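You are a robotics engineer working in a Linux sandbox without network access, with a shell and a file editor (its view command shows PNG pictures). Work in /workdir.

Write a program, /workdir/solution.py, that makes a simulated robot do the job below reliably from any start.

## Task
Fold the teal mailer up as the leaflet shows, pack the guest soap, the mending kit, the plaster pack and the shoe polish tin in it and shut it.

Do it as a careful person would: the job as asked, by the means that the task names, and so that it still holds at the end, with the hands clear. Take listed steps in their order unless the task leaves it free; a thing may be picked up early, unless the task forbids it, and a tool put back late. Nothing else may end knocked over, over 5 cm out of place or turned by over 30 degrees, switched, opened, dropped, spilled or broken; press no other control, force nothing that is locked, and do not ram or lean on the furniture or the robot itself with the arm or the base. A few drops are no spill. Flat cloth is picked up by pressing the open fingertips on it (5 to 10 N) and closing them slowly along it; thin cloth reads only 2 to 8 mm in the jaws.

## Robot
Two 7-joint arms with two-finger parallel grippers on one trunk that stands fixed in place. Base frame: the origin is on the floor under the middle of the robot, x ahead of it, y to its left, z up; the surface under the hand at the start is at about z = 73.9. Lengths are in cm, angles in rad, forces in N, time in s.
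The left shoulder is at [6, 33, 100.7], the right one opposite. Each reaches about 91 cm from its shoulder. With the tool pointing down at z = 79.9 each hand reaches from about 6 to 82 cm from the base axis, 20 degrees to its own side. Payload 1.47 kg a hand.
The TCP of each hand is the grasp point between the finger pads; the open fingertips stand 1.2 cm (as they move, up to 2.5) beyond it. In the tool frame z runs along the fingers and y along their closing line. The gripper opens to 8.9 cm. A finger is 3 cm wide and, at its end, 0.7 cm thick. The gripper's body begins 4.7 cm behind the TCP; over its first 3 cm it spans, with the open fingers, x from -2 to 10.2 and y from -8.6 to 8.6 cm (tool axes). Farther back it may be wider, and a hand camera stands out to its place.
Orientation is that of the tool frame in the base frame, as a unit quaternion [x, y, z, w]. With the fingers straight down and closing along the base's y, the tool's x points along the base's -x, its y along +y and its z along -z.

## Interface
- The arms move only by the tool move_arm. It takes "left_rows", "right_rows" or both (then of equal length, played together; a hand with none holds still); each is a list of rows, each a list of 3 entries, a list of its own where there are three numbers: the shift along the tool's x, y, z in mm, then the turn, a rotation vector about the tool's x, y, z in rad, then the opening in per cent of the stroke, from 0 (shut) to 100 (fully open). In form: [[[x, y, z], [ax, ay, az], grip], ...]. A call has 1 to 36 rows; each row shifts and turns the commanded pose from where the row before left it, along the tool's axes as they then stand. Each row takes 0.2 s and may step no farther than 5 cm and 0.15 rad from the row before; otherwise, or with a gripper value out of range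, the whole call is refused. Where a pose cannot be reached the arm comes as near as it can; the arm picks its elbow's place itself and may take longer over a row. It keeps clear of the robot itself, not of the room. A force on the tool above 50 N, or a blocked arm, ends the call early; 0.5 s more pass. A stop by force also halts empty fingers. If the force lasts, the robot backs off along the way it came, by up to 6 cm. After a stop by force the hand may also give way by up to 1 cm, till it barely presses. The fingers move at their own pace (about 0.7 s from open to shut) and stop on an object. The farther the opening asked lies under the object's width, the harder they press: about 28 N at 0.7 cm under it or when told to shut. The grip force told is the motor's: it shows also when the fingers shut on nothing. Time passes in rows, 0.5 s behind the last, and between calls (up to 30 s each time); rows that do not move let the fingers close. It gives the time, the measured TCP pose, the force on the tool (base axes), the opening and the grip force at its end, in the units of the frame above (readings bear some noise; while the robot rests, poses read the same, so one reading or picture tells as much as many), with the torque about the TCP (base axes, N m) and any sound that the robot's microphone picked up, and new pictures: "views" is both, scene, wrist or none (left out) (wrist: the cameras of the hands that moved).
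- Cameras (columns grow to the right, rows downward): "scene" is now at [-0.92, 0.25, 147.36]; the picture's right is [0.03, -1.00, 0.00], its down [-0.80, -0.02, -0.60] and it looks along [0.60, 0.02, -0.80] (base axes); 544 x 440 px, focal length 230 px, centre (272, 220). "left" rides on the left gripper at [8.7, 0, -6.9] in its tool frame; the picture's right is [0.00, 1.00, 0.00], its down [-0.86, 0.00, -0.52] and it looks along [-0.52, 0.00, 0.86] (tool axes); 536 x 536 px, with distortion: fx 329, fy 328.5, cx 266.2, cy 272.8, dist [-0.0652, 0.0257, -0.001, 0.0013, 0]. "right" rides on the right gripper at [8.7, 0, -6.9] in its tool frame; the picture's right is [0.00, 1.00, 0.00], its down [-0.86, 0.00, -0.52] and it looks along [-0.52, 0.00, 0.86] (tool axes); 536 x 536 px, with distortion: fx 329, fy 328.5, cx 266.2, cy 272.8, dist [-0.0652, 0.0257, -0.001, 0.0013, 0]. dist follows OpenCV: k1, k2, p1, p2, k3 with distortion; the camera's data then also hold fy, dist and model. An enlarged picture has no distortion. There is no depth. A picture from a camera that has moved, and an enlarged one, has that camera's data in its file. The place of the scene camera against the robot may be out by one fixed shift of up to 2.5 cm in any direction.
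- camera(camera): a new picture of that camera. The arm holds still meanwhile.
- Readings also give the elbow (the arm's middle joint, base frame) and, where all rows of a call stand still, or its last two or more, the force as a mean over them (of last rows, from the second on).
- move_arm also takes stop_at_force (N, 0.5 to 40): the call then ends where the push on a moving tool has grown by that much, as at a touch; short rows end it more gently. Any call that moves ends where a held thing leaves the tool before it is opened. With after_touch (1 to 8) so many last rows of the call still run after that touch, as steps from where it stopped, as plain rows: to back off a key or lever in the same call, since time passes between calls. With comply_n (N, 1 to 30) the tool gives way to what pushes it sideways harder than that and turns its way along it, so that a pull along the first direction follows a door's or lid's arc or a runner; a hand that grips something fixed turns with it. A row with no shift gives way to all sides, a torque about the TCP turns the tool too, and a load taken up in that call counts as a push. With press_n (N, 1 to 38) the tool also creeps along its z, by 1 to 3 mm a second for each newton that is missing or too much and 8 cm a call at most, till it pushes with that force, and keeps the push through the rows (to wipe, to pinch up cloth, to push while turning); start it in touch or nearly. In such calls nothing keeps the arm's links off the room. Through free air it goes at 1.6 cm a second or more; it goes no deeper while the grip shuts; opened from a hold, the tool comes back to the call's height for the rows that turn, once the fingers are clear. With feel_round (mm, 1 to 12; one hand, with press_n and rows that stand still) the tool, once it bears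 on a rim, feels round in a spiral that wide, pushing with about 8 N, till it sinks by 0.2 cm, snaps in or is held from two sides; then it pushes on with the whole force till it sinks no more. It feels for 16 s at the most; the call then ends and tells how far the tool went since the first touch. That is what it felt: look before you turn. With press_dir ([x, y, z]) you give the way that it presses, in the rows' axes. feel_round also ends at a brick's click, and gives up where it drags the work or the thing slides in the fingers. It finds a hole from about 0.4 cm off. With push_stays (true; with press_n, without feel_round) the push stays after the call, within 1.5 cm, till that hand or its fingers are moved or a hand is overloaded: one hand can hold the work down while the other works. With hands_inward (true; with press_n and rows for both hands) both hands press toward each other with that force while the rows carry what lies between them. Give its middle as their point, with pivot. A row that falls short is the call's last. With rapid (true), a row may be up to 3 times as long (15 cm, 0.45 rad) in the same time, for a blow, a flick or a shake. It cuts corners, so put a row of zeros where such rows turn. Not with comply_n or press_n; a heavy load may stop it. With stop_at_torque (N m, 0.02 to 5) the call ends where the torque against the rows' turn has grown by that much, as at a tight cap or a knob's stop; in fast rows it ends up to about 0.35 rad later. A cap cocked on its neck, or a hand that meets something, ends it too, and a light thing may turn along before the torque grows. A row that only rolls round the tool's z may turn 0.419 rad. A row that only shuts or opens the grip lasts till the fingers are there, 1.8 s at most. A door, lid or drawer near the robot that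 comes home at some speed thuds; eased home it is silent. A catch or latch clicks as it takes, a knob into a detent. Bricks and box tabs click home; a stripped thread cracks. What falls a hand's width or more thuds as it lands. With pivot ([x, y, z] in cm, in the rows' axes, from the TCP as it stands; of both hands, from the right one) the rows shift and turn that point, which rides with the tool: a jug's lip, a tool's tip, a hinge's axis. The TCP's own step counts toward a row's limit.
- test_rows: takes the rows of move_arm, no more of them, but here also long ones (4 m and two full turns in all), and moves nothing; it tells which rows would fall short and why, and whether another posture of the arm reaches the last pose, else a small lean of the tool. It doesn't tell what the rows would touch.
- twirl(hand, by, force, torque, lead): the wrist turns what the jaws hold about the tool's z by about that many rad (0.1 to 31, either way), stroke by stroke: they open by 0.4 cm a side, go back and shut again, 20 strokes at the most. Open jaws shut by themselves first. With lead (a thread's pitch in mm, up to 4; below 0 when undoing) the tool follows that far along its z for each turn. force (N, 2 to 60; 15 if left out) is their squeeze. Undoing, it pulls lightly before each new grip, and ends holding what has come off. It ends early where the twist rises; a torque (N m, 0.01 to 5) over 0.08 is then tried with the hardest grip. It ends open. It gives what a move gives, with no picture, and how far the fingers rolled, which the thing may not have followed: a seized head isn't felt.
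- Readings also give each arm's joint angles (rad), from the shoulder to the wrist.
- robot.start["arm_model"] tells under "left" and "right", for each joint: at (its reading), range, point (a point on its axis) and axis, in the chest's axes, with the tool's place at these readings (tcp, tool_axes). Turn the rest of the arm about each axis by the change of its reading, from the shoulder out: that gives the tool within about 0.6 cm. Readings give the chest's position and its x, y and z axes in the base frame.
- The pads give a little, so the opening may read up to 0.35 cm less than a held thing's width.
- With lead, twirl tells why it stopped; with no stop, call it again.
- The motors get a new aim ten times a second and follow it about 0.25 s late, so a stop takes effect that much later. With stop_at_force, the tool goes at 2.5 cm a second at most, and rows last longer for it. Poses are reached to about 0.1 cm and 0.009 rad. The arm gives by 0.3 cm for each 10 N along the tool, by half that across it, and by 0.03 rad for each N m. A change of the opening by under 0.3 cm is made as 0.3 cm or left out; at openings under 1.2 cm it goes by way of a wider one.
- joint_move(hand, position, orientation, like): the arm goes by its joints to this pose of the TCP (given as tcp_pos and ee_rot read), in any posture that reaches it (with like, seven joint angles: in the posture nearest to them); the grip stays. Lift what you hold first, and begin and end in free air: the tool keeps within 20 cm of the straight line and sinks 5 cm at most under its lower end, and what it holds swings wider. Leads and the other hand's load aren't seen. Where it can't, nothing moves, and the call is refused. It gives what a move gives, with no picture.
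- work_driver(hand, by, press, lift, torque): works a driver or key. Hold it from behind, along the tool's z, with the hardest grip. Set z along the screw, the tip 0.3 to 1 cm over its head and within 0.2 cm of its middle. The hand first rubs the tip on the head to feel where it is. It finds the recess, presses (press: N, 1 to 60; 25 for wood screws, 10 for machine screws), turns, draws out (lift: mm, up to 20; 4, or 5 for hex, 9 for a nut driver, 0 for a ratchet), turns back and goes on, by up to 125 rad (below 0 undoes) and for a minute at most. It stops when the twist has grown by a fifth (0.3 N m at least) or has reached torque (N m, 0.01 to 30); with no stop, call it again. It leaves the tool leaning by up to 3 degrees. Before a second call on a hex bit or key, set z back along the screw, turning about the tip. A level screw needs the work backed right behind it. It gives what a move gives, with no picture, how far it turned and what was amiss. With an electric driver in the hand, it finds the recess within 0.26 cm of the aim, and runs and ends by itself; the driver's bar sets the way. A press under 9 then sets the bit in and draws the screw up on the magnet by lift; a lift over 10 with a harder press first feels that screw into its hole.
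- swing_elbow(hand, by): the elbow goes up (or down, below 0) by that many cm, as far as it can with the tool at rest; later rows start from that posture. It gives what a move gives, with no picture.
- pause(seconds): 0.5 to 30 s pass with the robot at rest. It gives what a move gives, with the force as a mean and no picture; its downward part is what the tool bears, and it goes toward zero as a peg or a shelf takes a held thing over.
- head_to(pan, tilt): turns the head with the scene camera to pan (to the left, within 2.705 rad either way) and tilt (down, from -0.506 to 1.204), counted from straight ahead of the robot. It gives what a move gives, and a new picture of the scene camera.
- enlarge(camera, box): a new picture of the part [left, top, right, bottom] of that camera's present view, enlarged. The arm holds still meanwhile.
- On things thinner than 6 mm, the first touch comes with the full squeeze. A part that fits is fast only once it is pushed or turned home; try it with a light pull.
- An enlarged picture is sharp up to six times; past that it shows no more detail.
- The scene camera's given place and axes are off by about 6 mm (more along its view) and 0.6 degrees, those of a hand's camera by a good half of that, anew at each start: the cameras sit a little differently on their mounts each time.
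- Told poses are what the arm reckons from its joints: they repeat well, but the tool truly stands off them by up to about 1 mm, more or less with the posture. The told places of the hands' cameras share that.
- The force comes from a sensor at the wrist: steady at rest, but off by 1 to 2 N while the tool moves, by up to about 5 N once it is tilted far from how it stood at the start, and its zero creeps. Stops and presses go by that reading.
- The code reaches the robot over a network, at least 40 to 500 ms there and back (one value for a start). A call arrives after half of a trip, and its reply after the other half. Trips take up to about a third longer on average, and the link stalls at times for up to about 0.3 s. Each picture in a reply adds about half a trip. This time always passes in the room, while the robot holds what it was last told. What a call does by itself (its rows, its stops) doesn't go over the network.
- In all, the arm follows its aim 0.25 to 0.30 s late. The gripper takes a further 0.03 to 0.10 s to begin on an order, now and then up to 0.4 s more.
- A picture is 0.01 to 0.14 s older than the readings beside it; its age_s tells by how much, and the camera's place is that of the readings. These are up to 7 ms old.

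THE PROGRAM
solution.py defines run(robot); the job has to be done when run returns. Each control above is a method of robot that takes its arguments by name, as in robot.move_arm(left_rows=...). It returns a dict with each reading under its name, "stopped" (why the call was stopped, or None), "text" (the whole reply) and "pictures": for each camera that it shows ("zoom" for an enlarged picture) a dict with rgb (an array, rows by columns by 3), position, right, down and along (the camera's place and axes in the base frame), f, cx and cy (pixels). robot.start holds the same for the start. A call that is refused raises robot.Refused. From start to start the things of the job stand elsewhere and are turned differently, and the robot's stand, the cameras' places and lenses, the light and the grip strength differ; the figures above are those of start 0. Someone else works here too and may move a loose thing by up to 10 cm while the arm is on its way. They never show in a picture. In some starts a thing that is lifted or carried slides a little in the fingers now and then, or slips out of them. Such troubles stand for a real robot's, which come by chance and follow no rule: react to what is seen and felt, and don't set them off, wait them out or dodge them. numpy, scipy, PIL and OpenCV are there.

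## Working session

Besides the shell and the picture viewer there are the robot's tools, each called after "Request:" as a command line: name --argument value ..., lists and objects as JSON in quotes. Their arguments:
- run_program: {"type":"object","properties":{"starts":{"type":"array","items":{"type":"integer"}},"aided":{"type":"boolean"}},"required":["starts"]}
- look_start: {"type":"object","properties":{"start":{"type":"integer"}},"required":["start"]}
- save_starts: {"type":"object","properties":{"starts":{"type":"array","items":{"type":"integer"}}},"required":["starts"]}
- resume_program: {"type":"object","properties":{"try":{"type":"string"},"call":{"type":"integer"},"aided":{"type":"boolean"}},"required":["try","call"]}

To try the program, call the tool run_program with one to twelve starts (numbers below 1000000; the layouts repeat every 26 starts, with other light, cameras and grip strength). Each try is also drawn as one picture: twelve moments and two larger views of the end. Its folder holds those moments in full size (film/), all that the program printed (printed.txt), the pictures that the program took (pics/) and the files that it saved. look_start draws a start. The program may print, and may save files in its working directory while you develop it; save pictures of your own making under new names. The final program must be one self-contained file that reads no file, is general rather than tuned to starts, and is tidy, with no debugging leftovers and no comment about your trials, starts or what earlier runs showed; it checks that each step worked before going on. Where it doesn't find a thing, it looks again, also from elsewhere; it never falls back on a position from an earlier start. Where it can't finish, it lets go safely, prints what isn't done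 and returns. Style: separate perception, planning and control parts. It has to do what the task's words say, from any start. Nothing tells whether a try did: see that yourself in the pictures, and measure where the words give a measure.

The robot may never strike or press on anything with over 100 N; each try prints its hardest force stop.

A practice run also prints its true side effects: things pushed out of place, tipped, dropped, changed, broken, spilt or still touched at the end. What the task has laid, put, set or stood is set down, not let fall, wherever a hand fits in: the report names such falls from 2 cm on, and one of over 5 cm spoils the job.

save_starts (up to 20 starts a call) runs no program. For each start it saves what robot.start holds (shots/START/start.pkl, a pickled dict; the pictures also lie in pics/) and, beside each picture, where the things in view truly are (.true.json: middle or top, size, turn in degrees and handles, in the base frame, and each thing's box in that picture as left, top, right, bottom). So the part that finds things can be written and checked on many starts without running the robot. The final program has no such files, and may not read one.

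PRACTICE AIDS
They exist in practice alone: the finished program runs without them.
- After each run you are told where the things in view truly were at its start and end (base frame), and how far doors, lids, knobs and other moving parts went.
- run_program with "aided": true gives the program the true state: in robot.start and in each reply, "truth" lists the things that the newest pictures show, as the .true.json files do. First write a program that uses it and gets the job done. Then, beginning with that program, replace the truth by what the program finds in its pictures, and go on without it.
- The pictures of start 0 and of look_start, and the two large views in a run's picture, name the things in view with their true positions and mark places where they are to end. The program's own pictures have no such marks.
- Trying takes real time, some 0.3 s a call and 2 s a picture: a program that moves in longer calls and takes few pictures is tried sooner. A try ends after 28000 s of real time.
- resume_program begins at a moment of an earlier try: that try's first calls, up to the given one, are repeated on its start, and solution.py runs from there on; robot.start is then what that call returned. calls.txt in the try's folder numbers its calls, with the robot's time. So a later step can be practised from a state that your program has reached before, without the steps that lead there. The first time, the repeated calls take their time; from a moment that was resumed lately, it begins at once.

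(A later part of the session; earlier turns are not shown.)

```bash
cd /workdir && wc -l src/*.py && ls runs 2>/dev/null | tail -5; ls
```

```text
  326 src/10_geometry.py
  200 src/20_perception.py
  154 src/25_table.py
  232 src/30_planning.py
  159 src/35_folding.py
  154 src/40_control.py
  575 src/50_job.py
   24 src/60_run.py
 1824 total
038_start9
039_start2
040_start1
040_start5
040_start9
__pycache__
dev
ex
old
pics
runs
shots
solution.py
src
start0
```

```bash
cd /workdir && cat src/10_geometry.py src/20_perception.py
```

```text
"""Folds the teal mailer, packs four small goods in it and shuts it.

Lengths are in cm and angles in degrees unless a name says otherwise. The mailer's own frame has its
origin on the table under the middle of its floor, u toward the lid, v to the left and z up.
"""
import re
from contextlib import suppress
from dataclasses import dataclass, replace
from functools import partial
from itertools import product

import cv2
import numpy as np
from scipy import ndimage
from scipy.optimize import least_squares
from scipy.spatial.transform import Rotation

# ======================================================================================================
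# Geometry: the mailer, the hands and frames on the table
# ======================================================================================================

LEFT, RIGHT = 1, -1
HAND = {LEFT: "left", RIGHT: "right"}
UP = np.array([0.0, 0.0, 1.0])
SHOULDER = {hand: np.array([6.0, 33.0 * hand, 100.7]) for hand in HAND}
CARD = 0.3


def vec(*values):
    return np.array(values, float)


def unit(v):
    return np.asarray(v, float) / np.linalg.norm(v)


def turn(axis, degrees):
    return cv2.Rodrigues(np.asarray(axis, float) * np.radians(degrees))[0]


def bearing_of(v):
    return np.degrees(np.arctan2(v[1], v[0]))


def apart(a, b):
    """Distance on the level, between points or arrays of them."""
    return np.linalg.norm((np.asarray(a) - b)[..., :2], axis=-1)


def wrap(degrees, period=360.0):
    return (degrees + period / 2) % period - period / 2


@dataclass(frozen=True)
class Panel:
    """One stiff piece of the blank, as it lies flat: its crease and its outline in (u, v)."""
    parent: object
    crease: tuple
    axis: tuple
    outline: tuple


def _both_halves(half):
    return tuple(half) + tuple((u, -v) for u, v in reversed(half))


def _cut_pattern():
    panels = {
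        "floor": Panel(None, (-5.4, 0), (0, -1), _both_halves([(-5.4, 9.58), (5.4, 9.58)])),
        "front": Panel("floor", (-5.4, 0), (0, 1), _both_halves(
            [(-10.45, 0.3), (-10.8, 0.85), (-11.45, 1.05), (-11.45, 9.24), (-5.4, 9.24)])),
        "back": Panel("floor", (5.4, 0), (0, -1), _both_halves([(5.4, 9.24), (11.52, 9.24)])),
        "lid": Panel("back", (11.52, 0), (0, -1), _both_halves([(11.52, 8.4), (21.96, 8.4)])),
        "tuck": Panel("lid", (21.96, 0), (0, -1), _both_halves(
            [(21.96, 7.9), (25.2, 7.9), (26.2, 7.6), (27.0, 6.8), (27.35, 5.7)])),
    }
    ear = [(5.7, 9.24), (5.7, 13.6), (6.1, 14.05), (9.8, 14.05), (11.1, 11.65), (11.3, 9.24)]
    wing = [(11.75, 8.4), (11.9, 9.4), (12.5, 10.6), (13.6, 11.8), (16.1, 13.55), (19.5, 13.55), (21.25, 8.4)]
    for side in (LEFT, RIGHT):
        for name, parent, crease, outline in (
                ("front ear", "front", 9.24, [(-u, v) for u, v in reversed(ear)]),
                ("back ear", "back", 9.24, ear),
                ("wing", "lid", 8.4, wing),
                ("outer", "floor", 9.58, [(-5.55, 9.58), (-5.55, 15.68), (5.55, 15.68), (5.55, 9.58)]),
                ("top", ("outer", side), 15.68, [(-5.15, 15.68), (-5.15, 16.35), (5.15, 16.35), (5.15, 15.68)]),
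                ("inner", ("top", side), 16.35, [(-5.15, 16.35), (-4.8, 22.05), (4.8, 22.05), (5.15, 16.35)])):
            points = tuple((u, side * v) for u, v in outline[::side])
            panels[name, side] = Panel(parent, (0, side * crease), (side, 0), points)
    return panels


def along(outline, step=0.4):
    """Points that follow a closed outline, and its outward normal at each."""
    corners = np.array(outline, float)
    sense = np.sign(cv2.contourArea(corners.astype(np.float32), oriented=True))
    points, normals = [], []
    for start, end in zip(corners, np.roll(corners, -1, axis=0)):
        count = int(np.linalg.norm(end - start) / step) + 1
        points += [start + (end - start) * (index + 0.5) / count for index in range(count)]
        normals += [unit((end - start)[::-1] * (1, -1)) * sense] * count
    return np.array(points), np.array(normals)


PANELS = _cut_pattern()
RIMS = {name: along(panel.outline) for name, panel in PANELS.items()}


def panel_frames(folds):
    """Rotation and shift that take each panel from the flat blank to where these crease angles put it."""
    frames = {None: (np.eye(3), np.zeros(3))}
    for name, panel in PANELS.items():
        rot, shift = frames[panel.parent]
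        bend = turn((*panel.axis, 0), folds.get(name, 0.0))
        crease = vec(*panel.crease, CARD / 2)
        frames[name] = rot @ bend, shift + rot @ (crease - bend @ crease)
    del frames[None]
    return frames


@dataclass(frozen=True)
class Pose:
    """A hand: the point midway between its fingertips, its tool axes and its opening."""
    tip: np.ndarray
    rot: np.ndarray
    width: float = 0.0

    @property
    def tcp(self):
        return self.tip - self.rot[:, 2] * finger_reach(self.width)

    @property
    def lowest(self):
        """The height of the lowest corner of the shut fingertips."""
        return self.tip[2] + np.min(SHUT_TIP @ self.rot[2])

    def shifted(self, by):
        return replace(self, tip=self.tip + by)

    def backed(self, by):
        return self.shifted(-self.rot[:, 2] * by)

    def opened(self, width):
        return replace(self, width=width)

    def turned(self, about, axis, degrees):
        rot = turn(axis, degrees)
        return replace(self, tip=about + rot @ (self.tip - about), rot=rot @ self.rot)


def finger_reach(width):
    """How far the fingertips stand beyond the TCP; they swing on 5.5 cm links."""
    return np.sqrt(5.5 ** 2 - (width / 2 - 0.89) ** 2) - 3.0


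def attitude(lean_x, lean_y, heading):
    """Tool axes with the wrist leaning so far toward x and y, and the camera on the side of the heading."""
    return turn((-lean_y, lean_x, 0), 1.0) @ turn(UP, heading) @ np.diag([1.0, -1.0, -1.0])


def lean_and_heading(pose, hand):
    """The reverse of attitude, with the heading inside the span that this hand's wrist can roll through."""
    back = -pose.rot[:, 2]
    lean = back[:2] / max(np.hypot(*back[:2]), 1e-9) * np.degrees(np.arccos(np.clip(back[2], -1, 1)))
    camera = turn((-lean[1], lean[0], 0), -1.0) @ pose.rot[:, 0]
    middle = bearing_of(pose.tip - SHOULDER[hand]) - 15.0 * hand
    return vec(*lean, middle + wrap(bearing_of(camera) - middle))


def stretch(pose, hand):
    """How far from the shoulder the wrist joint is; it lies behind the tool and beside its axis."""
    axis = pose.rot[:, 2]
    inward = SHOULDER[hand] - (pose.tcp - 24.7 * axis)
    return np.linalg.norm(inward - 7.6 * unit(inward - axis * (inward @ axis)))


def hand_boxes(width):
    """Boxes in the tool frame that enclose a hand: its camera first, then its body, links and fingers."""
    half, tip = width / 2, finger_reach(width)
    boxes = [((3.7, 10.8), (-1.6, 1.6), (-13.0, -6.2)), ((-3.9, 3.9), (-5.1, 5.1), (-32.0, -4.7)),
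             ((-6.2, -3.7), (-1.8, 1.8), (-13.0, -8.3))]
    for side in (1, -1):
        for thick, reach, rise, length in ((1.8, min(half + 5.4, 8.8), 5.4, 3), (1.8, half + 3, 4, 2), (1.6, half + 1.4, 0, 4)):
            boxes.append(((-thick, thick), sorted((side * half * (rise == 0), side * reach)), (tip - rise - length, tip - rise)))
    return np.array(boxes)


def hand_hulls(pose):
    return [np.array(list(product(*box))) @ pose.rot.T + pose.tcp for box in hand_boxes(pose.width) + (-0.15, 0.15)]


def hand_meets(pose, points):
    """Whether any of the points lies in the hand, or in its way as it comes along its axis."""
    local, boxes = ((points - pose.tcp) @ pose.rot)[:, None], hand_boxes(pose.width)
    return bool(np.any(np.all((local < boxes[..., 1]) & (local > boxes[..., 0] - (0, 0, 8)), axis=-1)))


SHUT_TIP = np.array([(a * x, b * y, z) for x, y, z in ((1.5, 0.65, 0.0), (0.6, 1.3, -0.85))
                     for a in (1, -1) for b in (1, -1)])


@dataclass(frozen=True)
class Site:
    """A frame on the table. With side = RIGHT it is mirrored, so that v counts outward on that side."""
    origin: np.ndarray
    yaw: float
    side: int = LEFT

    def on(self, side):
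        return replace(self, side=side)

    def direction(self, u, v, z):
        return turn(UP, self.yaw) @ vec(u, self.side * v, z)

    def point(self, u, v, z):
        return self.origin + self.direction(u, v, z)

    def local(self, point):
        return (np.asarray(point) - self.origin) @ turn(UP, self.yaw) * (1, self.side, 1)

    def rot(self, aim):
        lean_u, lean_v, heading = aim
        return turn(UP, self.yaw) @ attitude(lean_u, self.side * lean_v, self.side * heading)

    def pose(self, at, aim, width=0.0):
        return Pose(self.point(*at), self.rot(aim), width)

    def against(self, panel, spot, folds, aim, gap=0.0, inside=False):
        """Shut fingertips that touch a panel's outside (or inside) at a spot of the flat blank."""
        rot, shift = panel_frames(folds)[panel]
        yaw = turn(UP, self.yaw)
        point = self.origin + yaw @ (rot @ vec(spot[0], self.side * spot[1], CARD * inside) + shift)
        normal = yaw @ rot[:, 2] * (1 if inside else -1)
        tool = self.rot(aim)
        return Pose(point + normal * (gap - np.min(SHUT_TIP @ tool.T @ normal)), tool)

    def pinching(self, panel, spot, folds, bearing, camera):
        """Jaws shut on a panel, with their tips at a spot of the flat blank.

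        The wrist lies in the panel's plane, at a bearing from u toward v as the blank lies flat; the camera is
        a quarter turn further on (1) or back (-1).
        """
        rot, shift = panel_frames(folds)[panel]
        yaw = turn(UP, self.yaw)
        point = self.origin + yaw @ (rot @ vec(spot[0], self.side * spot[1], CARD / 2) + shift)
        wrist, lens = (yaw @ rot @ turn(UP, self.side * angle)[:, 0] for angle in (bearing, bearing + 90 * camera))
        return Pose(point, np.column_stack([lens, np.cross(lens, wrist), -wrist]))


@dataclass(frozen=True)
class Mailer:
    """Where the mailer lies and how far each crease is folded."""
    site: Site
    folds: dict

    @property
    def walled(self):
        return all(self.folds.get(("outer", side), 0) > 80 for side in HAND)

    def moved(self, x, y, yaw):
        return replace(self, site=Site(self.site.origin + vec(x, y, 0), self.site.yaw + yaw))

    def refolded(self, changes):
        return replace(self, folds={**self.folds, **changes})

    def frames(self):
        yaw = turn(UP, self.site.yaw)
        return {name: (yaw @ rot, self.site.origin + yaw @ shift)
                for name, (rot, shift) in panel_frames(self.folds).items()}

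    def faces(self, eye=UP * 1000):
        """The outline of each panel on the side that is turned to the eye."""
        return [np.insert(PANELS[name].outline, 2, CARD * ((eye - shift) @ rot[:, 2] > 0), axis=1) @ rot.T + shift
                for name, (rot, shift) in self.frames().items()]

    def cloud(self):
        """Points all over the card."""
        rings = [(np.insert(RIMS[name][0] * part + RIMS[name][0].mean(axis=0) * (1 - part), 2, CARD / 2, axis=1), frame)
                 for name, frame in self.frames().items() for part in (1.0, 0.65, 0.3)]
        return np.vstack([ring @ rot.T + shift for ring, (rot, shift) in rings])


@dataclass(frozen=True)
class Place(Site):
    """The frame under a good, with u along it. After a fall the good may stand on its narrow side."""
    standing: bool = False


@dataclass(frozen=True)
class Good:
    """A thing to pack: its size and its colours, each as ranges of pink, yellow and light against the wood."""
    name: str
    length: float
    breadth: float
    height: float
    colours: tuple

    @property
    def round(self):
        return self.length == self.breadth

    def rims(self, place):
        """Points round the good's two broad faces, and the outward normal of its side at each."""
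        u, v = self.length / 2, self.breadth / 2
        corners = [(u * np.cos(angle), v * np.sin(angle)) for angle in np.radians(range(0, 360, 15))]
        rim, outward = (np.insert(part, 2, 0, axis=1)
                        for part in along(corners if self.round else [(u, v), (-u, v), (-u, -v), (u, -v)], 0.3))
        rot = turn(UP, place.yaw) @ turn((1, 0, 0), 90 * place.standing)
        middle = place.origin + UP * (v if place.standing else self.height / 2)
        return middle + np.array([rim + UP * self.height * half for half in (-0.5, 0.5)]) @ rot.T, outward @ rot.T

    def cloud(self, place):
        rims = self.rims(place)[0]
        return np.vstack([np.vstack(rims * part + rims.mean(axis=1, keepdims=True) * (1 - part)) for part in (1.1, 0.7, 0.3)])


WOOD = (-0.16, 0.12), (-0.1, 0.22), (-0.8, 0.45)
PINK = (0.23, 0.9), (-0.6, -0.1), (-1.0, 0.6)
YELLOW = (-2.0, -0.25), (0.25, 2.0), (-1.0, 0.6)
WHITE = (0.0, 0.23), (-0.6, -0.1), (-0.6, 0.9)
BLACK = (-0.4, 0.4), (-0.6, 0.3), (-4.0, -0.65)
GLARE = (0.0, 0.4), (-0.7, -0.1), (-1.0, 0.9)
SOAP = Good("guest soap", 5.6, 3.8, 1.8, (PINK,))
KIT = Good("mending kit", 6.2, 4.0, 1.7, (YELLOW,))
PLASTERS = Good("plaster pack", 6.4, 3.6, 1.7, (WHITE,))
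TIN = Good("shoe polish tin", 4.8, 4.8, 1.7, (BLACK, GLARE))
GOODS = SOAP, KIT, PLASTERS, TIN


# ======================================================================================================
# Perception: what the pictures show
# ======================================================================================================


@dataclass(frozen=True)
class View:
    """A picture without distortion, its camera (axes: right, down, along) and where the hands stood."""
    camera: str
    rgb: np.ndarray
    position: np.ndarray
    axes: np.ndarray
    focal: np.ndarray
    centre: np.ndarray
    hands: dict

    @staticmethod
    def of(camera, picture, hands):
        focal, centre = vec(picture["f"], picture.get("fy", picture["f"])), vec(picture["cx"], picture["cy"]) - 0.5
        rgb = np.ascontiguousarray(picture["rgb"], np.uint8)
        if picture.get("dist") is not None:
            matrix = np.array([[focal[0], 0, centre[0]], [0, focal[1], centre[1]], [0, 0, 1]])
            rgb = cv2.undistort(rgb, matrix, vec(*picture["dist"]))
        axes = np.array([picture[name] for name in ("right", "down", "along")], float)
        return View(camera, rgb, vec(*picture["position"]), axes, focal, centre, hands)

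    def corrected(self, error):
        """With the camera shifted and turned (cm and degrees, in its own axes) to where it truly sits."""
        return replace(self, position=self.position + error[:3] @ self.axes, axes=turn(error[3:], -1.0) @ self.axes)

    def project(self, points):
        seen = (np.asarray(points) - self.position) @ self.axes.T
        return seen[..., :2] / np.maximum(seen[..., 2:], 0.5) * self.focal + self.centre

    def scale(self, point):
        """Pixels to the cm at this point."""
        return self.focal[0] / max((point - self.position) @ self.axes[2], 5.0)

    def hidden(self):
        """The pixels that the hands cover."""
        hulls = [hull for hand, pose in self.hands.items() for hull in hand_hulls(pose)[HAND[hand] == self.camera:]
                 if np.mean((hull - self.position) @ self.axes[2]) > 0 or HAND[hand] == self.camera]
        return fill(self.rgb.shape, [cv2.convexHull(self.project(hull).astype(np.float32)) for hull in hulls])

    def sample(self, image, points):
        pixels = self.project(points)
        return ndimage.map_coordinates(image, [pixels[..., 1], pixels[..., 0]], order=1, mode="nearest")


@dataclass(frozen=True)
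class Plan:
    """A square grid on a level plane; rows run along x and columns along y."""
    middle: np.ndarray
    half: float
    cell: float

    def points(self):
        ticks = np.arange(-self.half, self.half + 1e-6, self.cell)
        return self.middle + np.stack(np.broadcast_arrays(ticks[:, None], ticks[None, :], 0.0), axis=-1)

    def picture(self, view):
        pixels = view.project(self.points()).astype(np.float32)
        smooth = cv2.GaussianBlur(view.rgb, (0, 0), max(0.5, 0.4 * self.cell * view.scale(self.middle)))
        return cv2.remap(smooth, pixels, None, cv2.INTER_LINEAR)

    def share(self, view, mask):
        return cv2.remap(mask.astype(np.float32), view.project(self.points()).astype(np.float32), None, cv2.INTER_LINEAR)

    def cover(self, polygons):
        size = int(round(2 * self.half / self.cell)) + 1
        return fill((size, size), [(np.asarray(p) - self.middle + self.half)[:, 1::-1] / self.cell for p in polygons])


def fill(shape, polygons):
    mask = np.zeros(shape[:2], np.uint8)
    for polygon in polygons:
        cv2.fillPoly(mask, [np.round(polygon * 16).astype(np.int32)], 1, shift=4)
    return mask > 0


def depth_in(mask):
    return cv2.distanceTransform(mask.astype(np.uint8), cv2.DIST_L2, cv2.DIST_MASK_PRECISE)


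def rim_distance(mask):
    """Pixels from the mask's rim, below zero inside it."""
    return cv2.GaussianBlur(np.where(mask, 0.5 - depth_in(mask), np.minimum(depth_in(~mask), 999) - 0.5), (0, 0), 0.8)


def without_gaps(mask, radius):
    return depth_in(depth_in(~mask) <= radius) > radius


def teal_in(rgb):
    red, green, blue = np.moveaxis(cv2.GaussianBlur(rgb.astype(np.float32), (0, 0), 0.7), -1, 0)
    return (np.minimum(green, blue) - red) / (np.minimum(green, blue) + red + 24) > 0.13


class Outline:
    """Compares the rim of the teal in one view with that of a supposed mailer."""

    def __init__(self, view, mailer):
        self.scale = view.scale(mailer.site.origin)
        self.teal = without_gaps(teal_in(view.rgb), 0.3 * self.scale)
        self.distance = rim_distance(self.teal) / self.scale
        self.open = depth_in(np.pad(~view.hidden()[1:-1, 1:-1], 1))
        self.rim = {}

    def trace(self, view, mailer):
        """Picks the points of the panels that lie on the silhouette's rim."""
        silhouette = fill(view.rgb.shape, [view.project(face) for face in mailer.faces(view.position)])
        depth = depth_in(without_gaps(silhouette, 0.4 * self.scale))
        for name, (rot, shift) in mailer.frames().items():
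            points = np.insert(RIMS[name][0], 2, CARD * ((view.position - shift) @ rot[:, 2] > 0), axis=1)
            placed = points @ rot.T + shift
            self.rim[name] = points[(view.sample(self.open, placed) > 5) & (view.sample(depth, placed) < 1.9)]

    def gaps(self, view, mailer):
        points = [self.rim[name] @ rot.T + shift for name, (rot, shift) in mailer.frames().items()]
        return view.sample(self.distance, np.vstack(points))

    def match(self, view, mailer):
        """The share of the supposed rim that the picture bears out."""
        self.trace(view, mailer)
        gaps = np.abs(self.gaps(view, mailer))
        return np.sum(gaps < 0.15 + 1.5 / self.scale) / max(len(gaps), 80)


def spot_mailer(view, folds, level):
    """A first idea of where the mailer is, from trying its shape at every place and turn."""
    plan = Plan(vec(55, 0, level), 80, 1.0)
    teal = teal_in(plan.picture(view)).astype(np.float32)
    best = (-np.inf, None)
    for yaw in range(-180, 180, 6):
        faces = Mailer(Site(plan.middle, yaw), folds).faces(view.position)
        rays = [face - view.position for face in faces]
        shadow = replace(plan, half=45).cover([view.position + ray * (level - view.position[2]) / ray[:, 2:]
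                                               for ray in rays])
        pattern = (2.0 * shadow - (depth_in(~shadow) < 4)).astype(np.float32)
        score = cv2.filter2D(teal, -1, pattern, borderType=cv2.BORDER_CONSTANT) - 0.4 * shadow.sum()
        if score.max() > best[0]:
            best = score.max(), Site(plan.points()[np.unravel_index(score.argmax(), score.shape)], yaw)
    return Mailer(best[1], folds)


def tempered(gaps, slack):
    """Gaps for a least-squares fit, in which those well over the slack count for little."""
    return np.sign(gaps) * slack * np.sqrt(np.log1p((gaps / slack) ** 2))


def settle(misfits, start):
    return start + least_squares(lambda x: misfits(start + x), np.zeros(len(start)), ftol=1e-4, max_nfev=30).x


def fit_mailer(views, guess, creases=()):
    """Fits place, turn and the named creases to the views; also gives how well the best of them then matches."""
    outlines = [(Outline(view, guess), view) for view in views]

    def build(values):
        angles = {name: guess.folds.get(name, 0) + change * 8 for name, change in zip(creases, values[3:])}
        return guess.moved(values[0], values[1], values[2] * 4).refolded(angles)

    def misfits(values, slack):
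        gaps = [outline.gaps(view, build(values)) - 0.04 * blur for (outline, view), blur in zip(outlines, values[-len(views):])]
        return np.r_[tempered(np.concatenate(gaps), slack), 0.1 * values[3:]]

    values = np.zeros(3 + len(creases) + len(views))
    for slack in (1.5, 0.5, 0.2, 0.1):
        for outline, view in outlines:
            outline.trace(view, build(values))
        values = settle(partial(misfits, slack=slack), values)
    return build(values), max(outline.match(view, build(values)) for outline, view in outlines)


CAMERA_PLAY = {"scene": (1.5, 0.6), "left": (0.3, 0.35), "right": (0.3, 0.35)}


def calibrate(views, guess):
    """How each camera sits on its mount, such that all views agree on one flat blank; also that blank."""
    outlines = [Outline(view, guess) for view in views]
    play = np.repeat(list(CAMERA_PLAY.values()), 3, axis=1)

    def build(values):
        errors = dict(zip(CAMERA_PLAY, values[3:21].reshape(3, 6) * play))
        return errors, guess.moved(*values[:3]), [view.corrected(errors[view.camera]) for view in views]

    def misfits(values, slack):
        _, blank, corrected = build(values)
        gaps = [outline.gaps(view, blank) - 0.1 * blur for outline, view, blur in zip(outlines, corrected, values[21:])]
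        return np.r_[tempered(np.concatenate(gaps), slack), 0.2 * values[3:]]

    values = np.zeros(21 + len(views))
    for slack in (2.0, 0.6, 0.2, 0.1):
        _, blank, corrected = build(values)
        for outline, view in zip(outlines, corrected):
            outline.trace(view, blank)
        values = settle(partial(misfits, slack=slack), values)
    return build(values)[:2]
```

```bash
cd /workdir && cat src/25_table.py
```

```text
def tones_in(rgb):
    """How pink, yellow and light each pixel is. Red that is burnt out hides some of the pink."""
    red, green, blue = np.moveaxis(np.log(cv2.GaussianBlur(rgb.astype(np.float32), (0, 0), 0.7) + 12), -1, 0)
    burnt = (rgb[..., 0] > 247) * np.clip(2 * (blue - green), 0, 0.1)
    return np.dstack([red + blue - 2 * green + burnt, green - blue, green])


def wood_tone(views, around):
    """The tone that one camera gives to the table round a point."""
    ring = [around + turn(UP, angle)[:, 0] * 30 for angle in range(0, 360, 20)]
    tones = np.vstack([tones_in(view.rgb)[fill(view.rgb.shape, [view.project(ring)]) & ~teal_in(view.rgb)
                                          & ~view.hidden()] for view in views])
    return np.median(tones[tones[:, 1] >= np.percentile(tones[:, 1], 35)], axis=0)


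def coloured(view, wood, colour):
    low, high = np.transpose(colour)
    tones = tones_in(view.rgb) - wood[view.camera]
    return np.all((tones > low) & (tones < high), axis=-1) & ~teal_in(view.rgb) & ~view.hidden()


class Edges:
    """How sharply the colour changes across lines in a view."""

    def __init__(self, view, blur):
        image = cv2.GaussianBlur(np.log(view.rgb.astype(np.float32) + 25), (0, 0), blur)
        across, down = (cv2.Sobel(image, -1, *way, scale=blur / 3.2) for way in ((1, 0), (0, 1)))
        self.view = view
        self.tensor = [np.sum(part, axis=-1) for part in (across * across, across * down, down * down)]

    def strength(self, points, tangents):
        line = self.view.project(points + 0.1 * tangents) - self.view.project(points)
        x, y = np.moveaxis(line / (np.linalg.norm(line, axis=-1, keepdims=True) + 1e-9), -1, 0)
        xx, xy, yy = (self.view.sample(part, points) for part in self.tensor)
        return np.sqrt(np.maximum(xx * y * y - 2 * xy * x * y + yy * x * x, 0))


def flap_angle(view, mailer, flap):
    """How far a flap is folded, from the cut edges that it turns to the camera."""
    edges = Edges(view, max(0.8, 0.15 * view.scale(mailer.site.origin)))
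    panel, (rim, outward) = PANELS[flap], RIMS[flap]
    free = np.abs((rim - panel.crease) @ panel.axis[::-1]) > 1.0
    sharpness = {}
    for angle in range(-30, 136, 3):
        rot, shift = mailer.refolded({flap: angle}).frames()[flap]
        points, normals = np.insert(rim, 2, CARD / 2, axis=1) @ rot.T + shift, outward @ rot[:, :2].T
        weights = free * np.maximum(normals @ unit(view.position - points[0]), 0)
        sharpness[angle] = np.sqrt(edges.strength(points, np.cross(rot[:, 2], normals))) @ weights / (weights.sum() + 1)
    return max(sharpness, key=sharpness.get)


def patches(view, own, ground, around, radius):
    """The middles of the best few patches of a good's size that are ringed by ground, best first."""
    plan = Plan(around, radius + 6, 0.4)
    reach = np.linalg.norm(Plan(np.zeros(3), 6, plan.cell).points(), axis=-1)
    core, ring = ((part / part.sum()).astype(np.float32) for part in (reach < 2.3, (reach > 4.2) & (reach < 6)))
    points = plan.points()
    score = (cv2.filter2D(plan.share(view, own), -1, core - 2 * ring) * (apart(points, around) < radius)
             * cv2.filter2D(plan.share(view, ground), -1, ring) ** 2)
    while score.max() > 0.25:
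        best = points[np.unravel_index(score.argmax(), score.shape)]
        score[apart(points, best) < 4] = 0
        yield best


def past_edge(view, edge):
    """The pixels that look past the table's front edge."""
    normal = view.axes @ np.cross(edge.direction(0, 1, 0), edge.origin - view.position)
    pixels = np.dstack(np.indices(view.rgb.shape[:2])[::-1])
    return (pixels - view.centre) / view.focal @ normal[:2] + normal[2] > 0


def find_good(view, wood, edge, good, around, radius, alone=True):
    """The place of a good that lies within the radius of a point, on open ground if alone; else None."""
    own, floor = np.zeros(view.rgb.shape[:2], bool), past_edge(view, edge)
    ground = coloured(view, wood, WOOD) | teal_in(view.rgb) | floor | (not alone)
    shapes = (good, False), (good, True), (PLASTERS if good.round else TIN, False)
    for colour in good.colours:
        own |= coloured(view, wood, colour) & ~floor
        for middle in patches(view, own, ground, around + UP * 1.4, radius):
            fits = [fit_good(view, shape, Place(vec(*middle[:2], around[2]), 0.0, standing=standing)) for shape, standing in shapes]
            overlaps = [overlap(view, own, shape, place) for (shape, _), (place, _) in zip(shapes, fits)]
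            best = np.argmax([sharpness for _, sharpness in fits] * vec(*overlaps) * (1.0, 0.93, 0.88))
            if best < 2 and overlaps[best] > 0.42:
                return fits[best][0]
    return None


def overlap(view, own, good, place):
    """How well the good's supposed silhouette and the pixels of its colour round there agree, from 0 to 1."""
    corners = view.project(np.vstack(good.rims(place)[0])).astype(np.float32)
    supposed = fill(own.shape, [cv2.convexHull(corners)])
    nearby = (depth_in(~supposed) < 2.0 * view.scale(place.origin)) & ~view.hidden()
    return np.sum(supposed & own) / max(np.sum((supposed | own) & nearby), 1)


def fit_good(view, good, place):
    """The place near this one at which the good's edges lie best on edges in the picture, and how sharp those are."""
    to_eye = unit(view.position - place.origin)
    for step, turns in ((0.2, np.arange(-90, 90, 6.0)), (0.05, np.arange(-6, 6.1, 1.0))):
        edges = Edges(view, max(0.8, 0.7 * step * view.scale(place.origin)))
        shifts = Plan(np.zeros(3), 6 * step, step).points().reshape(-1, 1, 3)
        tried = []
        for yaw in place.yaw + (turns[:1] if good.round and not place.standing else turns):
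            rims, outward = good.rims(replace(place, yaw=yaw))
            far, near = sorted(rims, key=lambda rim: rim[0] @ to_eye)
            side_seen = 0.5 * np.clip(4 * outward @ to_eye, 0, 1)
            score = sum(np.sqrt(edges.strength(rim + shifts, np.cross(near - far, outward))) @ weights
                        for rim, weights in ((near, 1 - side_seen), (far, side_seen))) / len(near)
            tried.append((score.max(), replace(place, origin=place.origin + shifts[score.argmax(), 0], yaw=yaw)))
        sharpness, place = max(tried, key=lambda entry: entry[0])
    return place, sharpness


def bare_table(views, wood, plan):
    return np.any([plan.share(view, coloured(view, wood, WOOD)) > 0.5 for view in views], axis=0)


def front_edge(views, wood, around):
    """A frame on the table's front edge with u across the table: the line along which the wood's yellow sets in."""
    plan, rise = Plan(around, 60, 0.25), 0
    for view in views:
        yellow = plan.share(view, tones_in(view.rgb)[..., 1])
        slope = np.array([ndimage.gaussian_filter(yellow, 2, order=order) for order in ((1, 0), (0, 1))])
        in_sight = depth_in(plan.share(view, ~view.hidden() & ~teal_in(view.rgb)) > 0.99) > 5
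        by_wood = depth_in(~bare_table([view], wood, plan)) < 3
        rise = rise + slope / np.maximum(np.hypot(*slope), 0.03) * (in_sight & by_wood)
    grid = np.array(np.meshgrid(np.arange(-48, 4, plan.cell), np.arange(-40, 41, 1.0), indexing="ij"))
    best = (12.0, None)
    for yaw in range(-70, 71):
        rot = turn(UP, yaw)[:2, :2]
        cells = (np.tensordot(rot, grid, 1) + plan.half) / plan.cell
        score = ndimage.map_coordinates(np.tensordot(rot[:, 0], rise, 1), cells, order=1).sum(axis=1)
        if score.max() > best[0]:
            best = score.max(), Site(Site(around, yaw).point(grid[0, score.argmax(), 0], 0, 0), yaw)
    return best[1]


@dataclass(frozen=True)
class Room:
    """For each cell of a plan, how far it is from the table's rim and from what stands on the table."""
    plan: Plan
    clearance: np.ndarray


def map_room(views, wood, blank, places):
    """The room on the table where the blank lies; the blank and the goods at these places count as room."""
    plan = Plan(blank.site.point(4, 0, 0), 80, 0.5)
    movable = [apart(plan.points(), place.origin) < 6 for place in places] + [plan.cover(blank.faces())]
    top = without_gaps(bare_table(views, wood, plan) | np.any(movable, axis=0), 2)
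    pieces = ndimage.label(depth_in(top) > 8)[0]
    return Room(plan, depth_in(top) * plan.cell * (pieces == pieces[len(top) // 2, len(top) // 2]))
```

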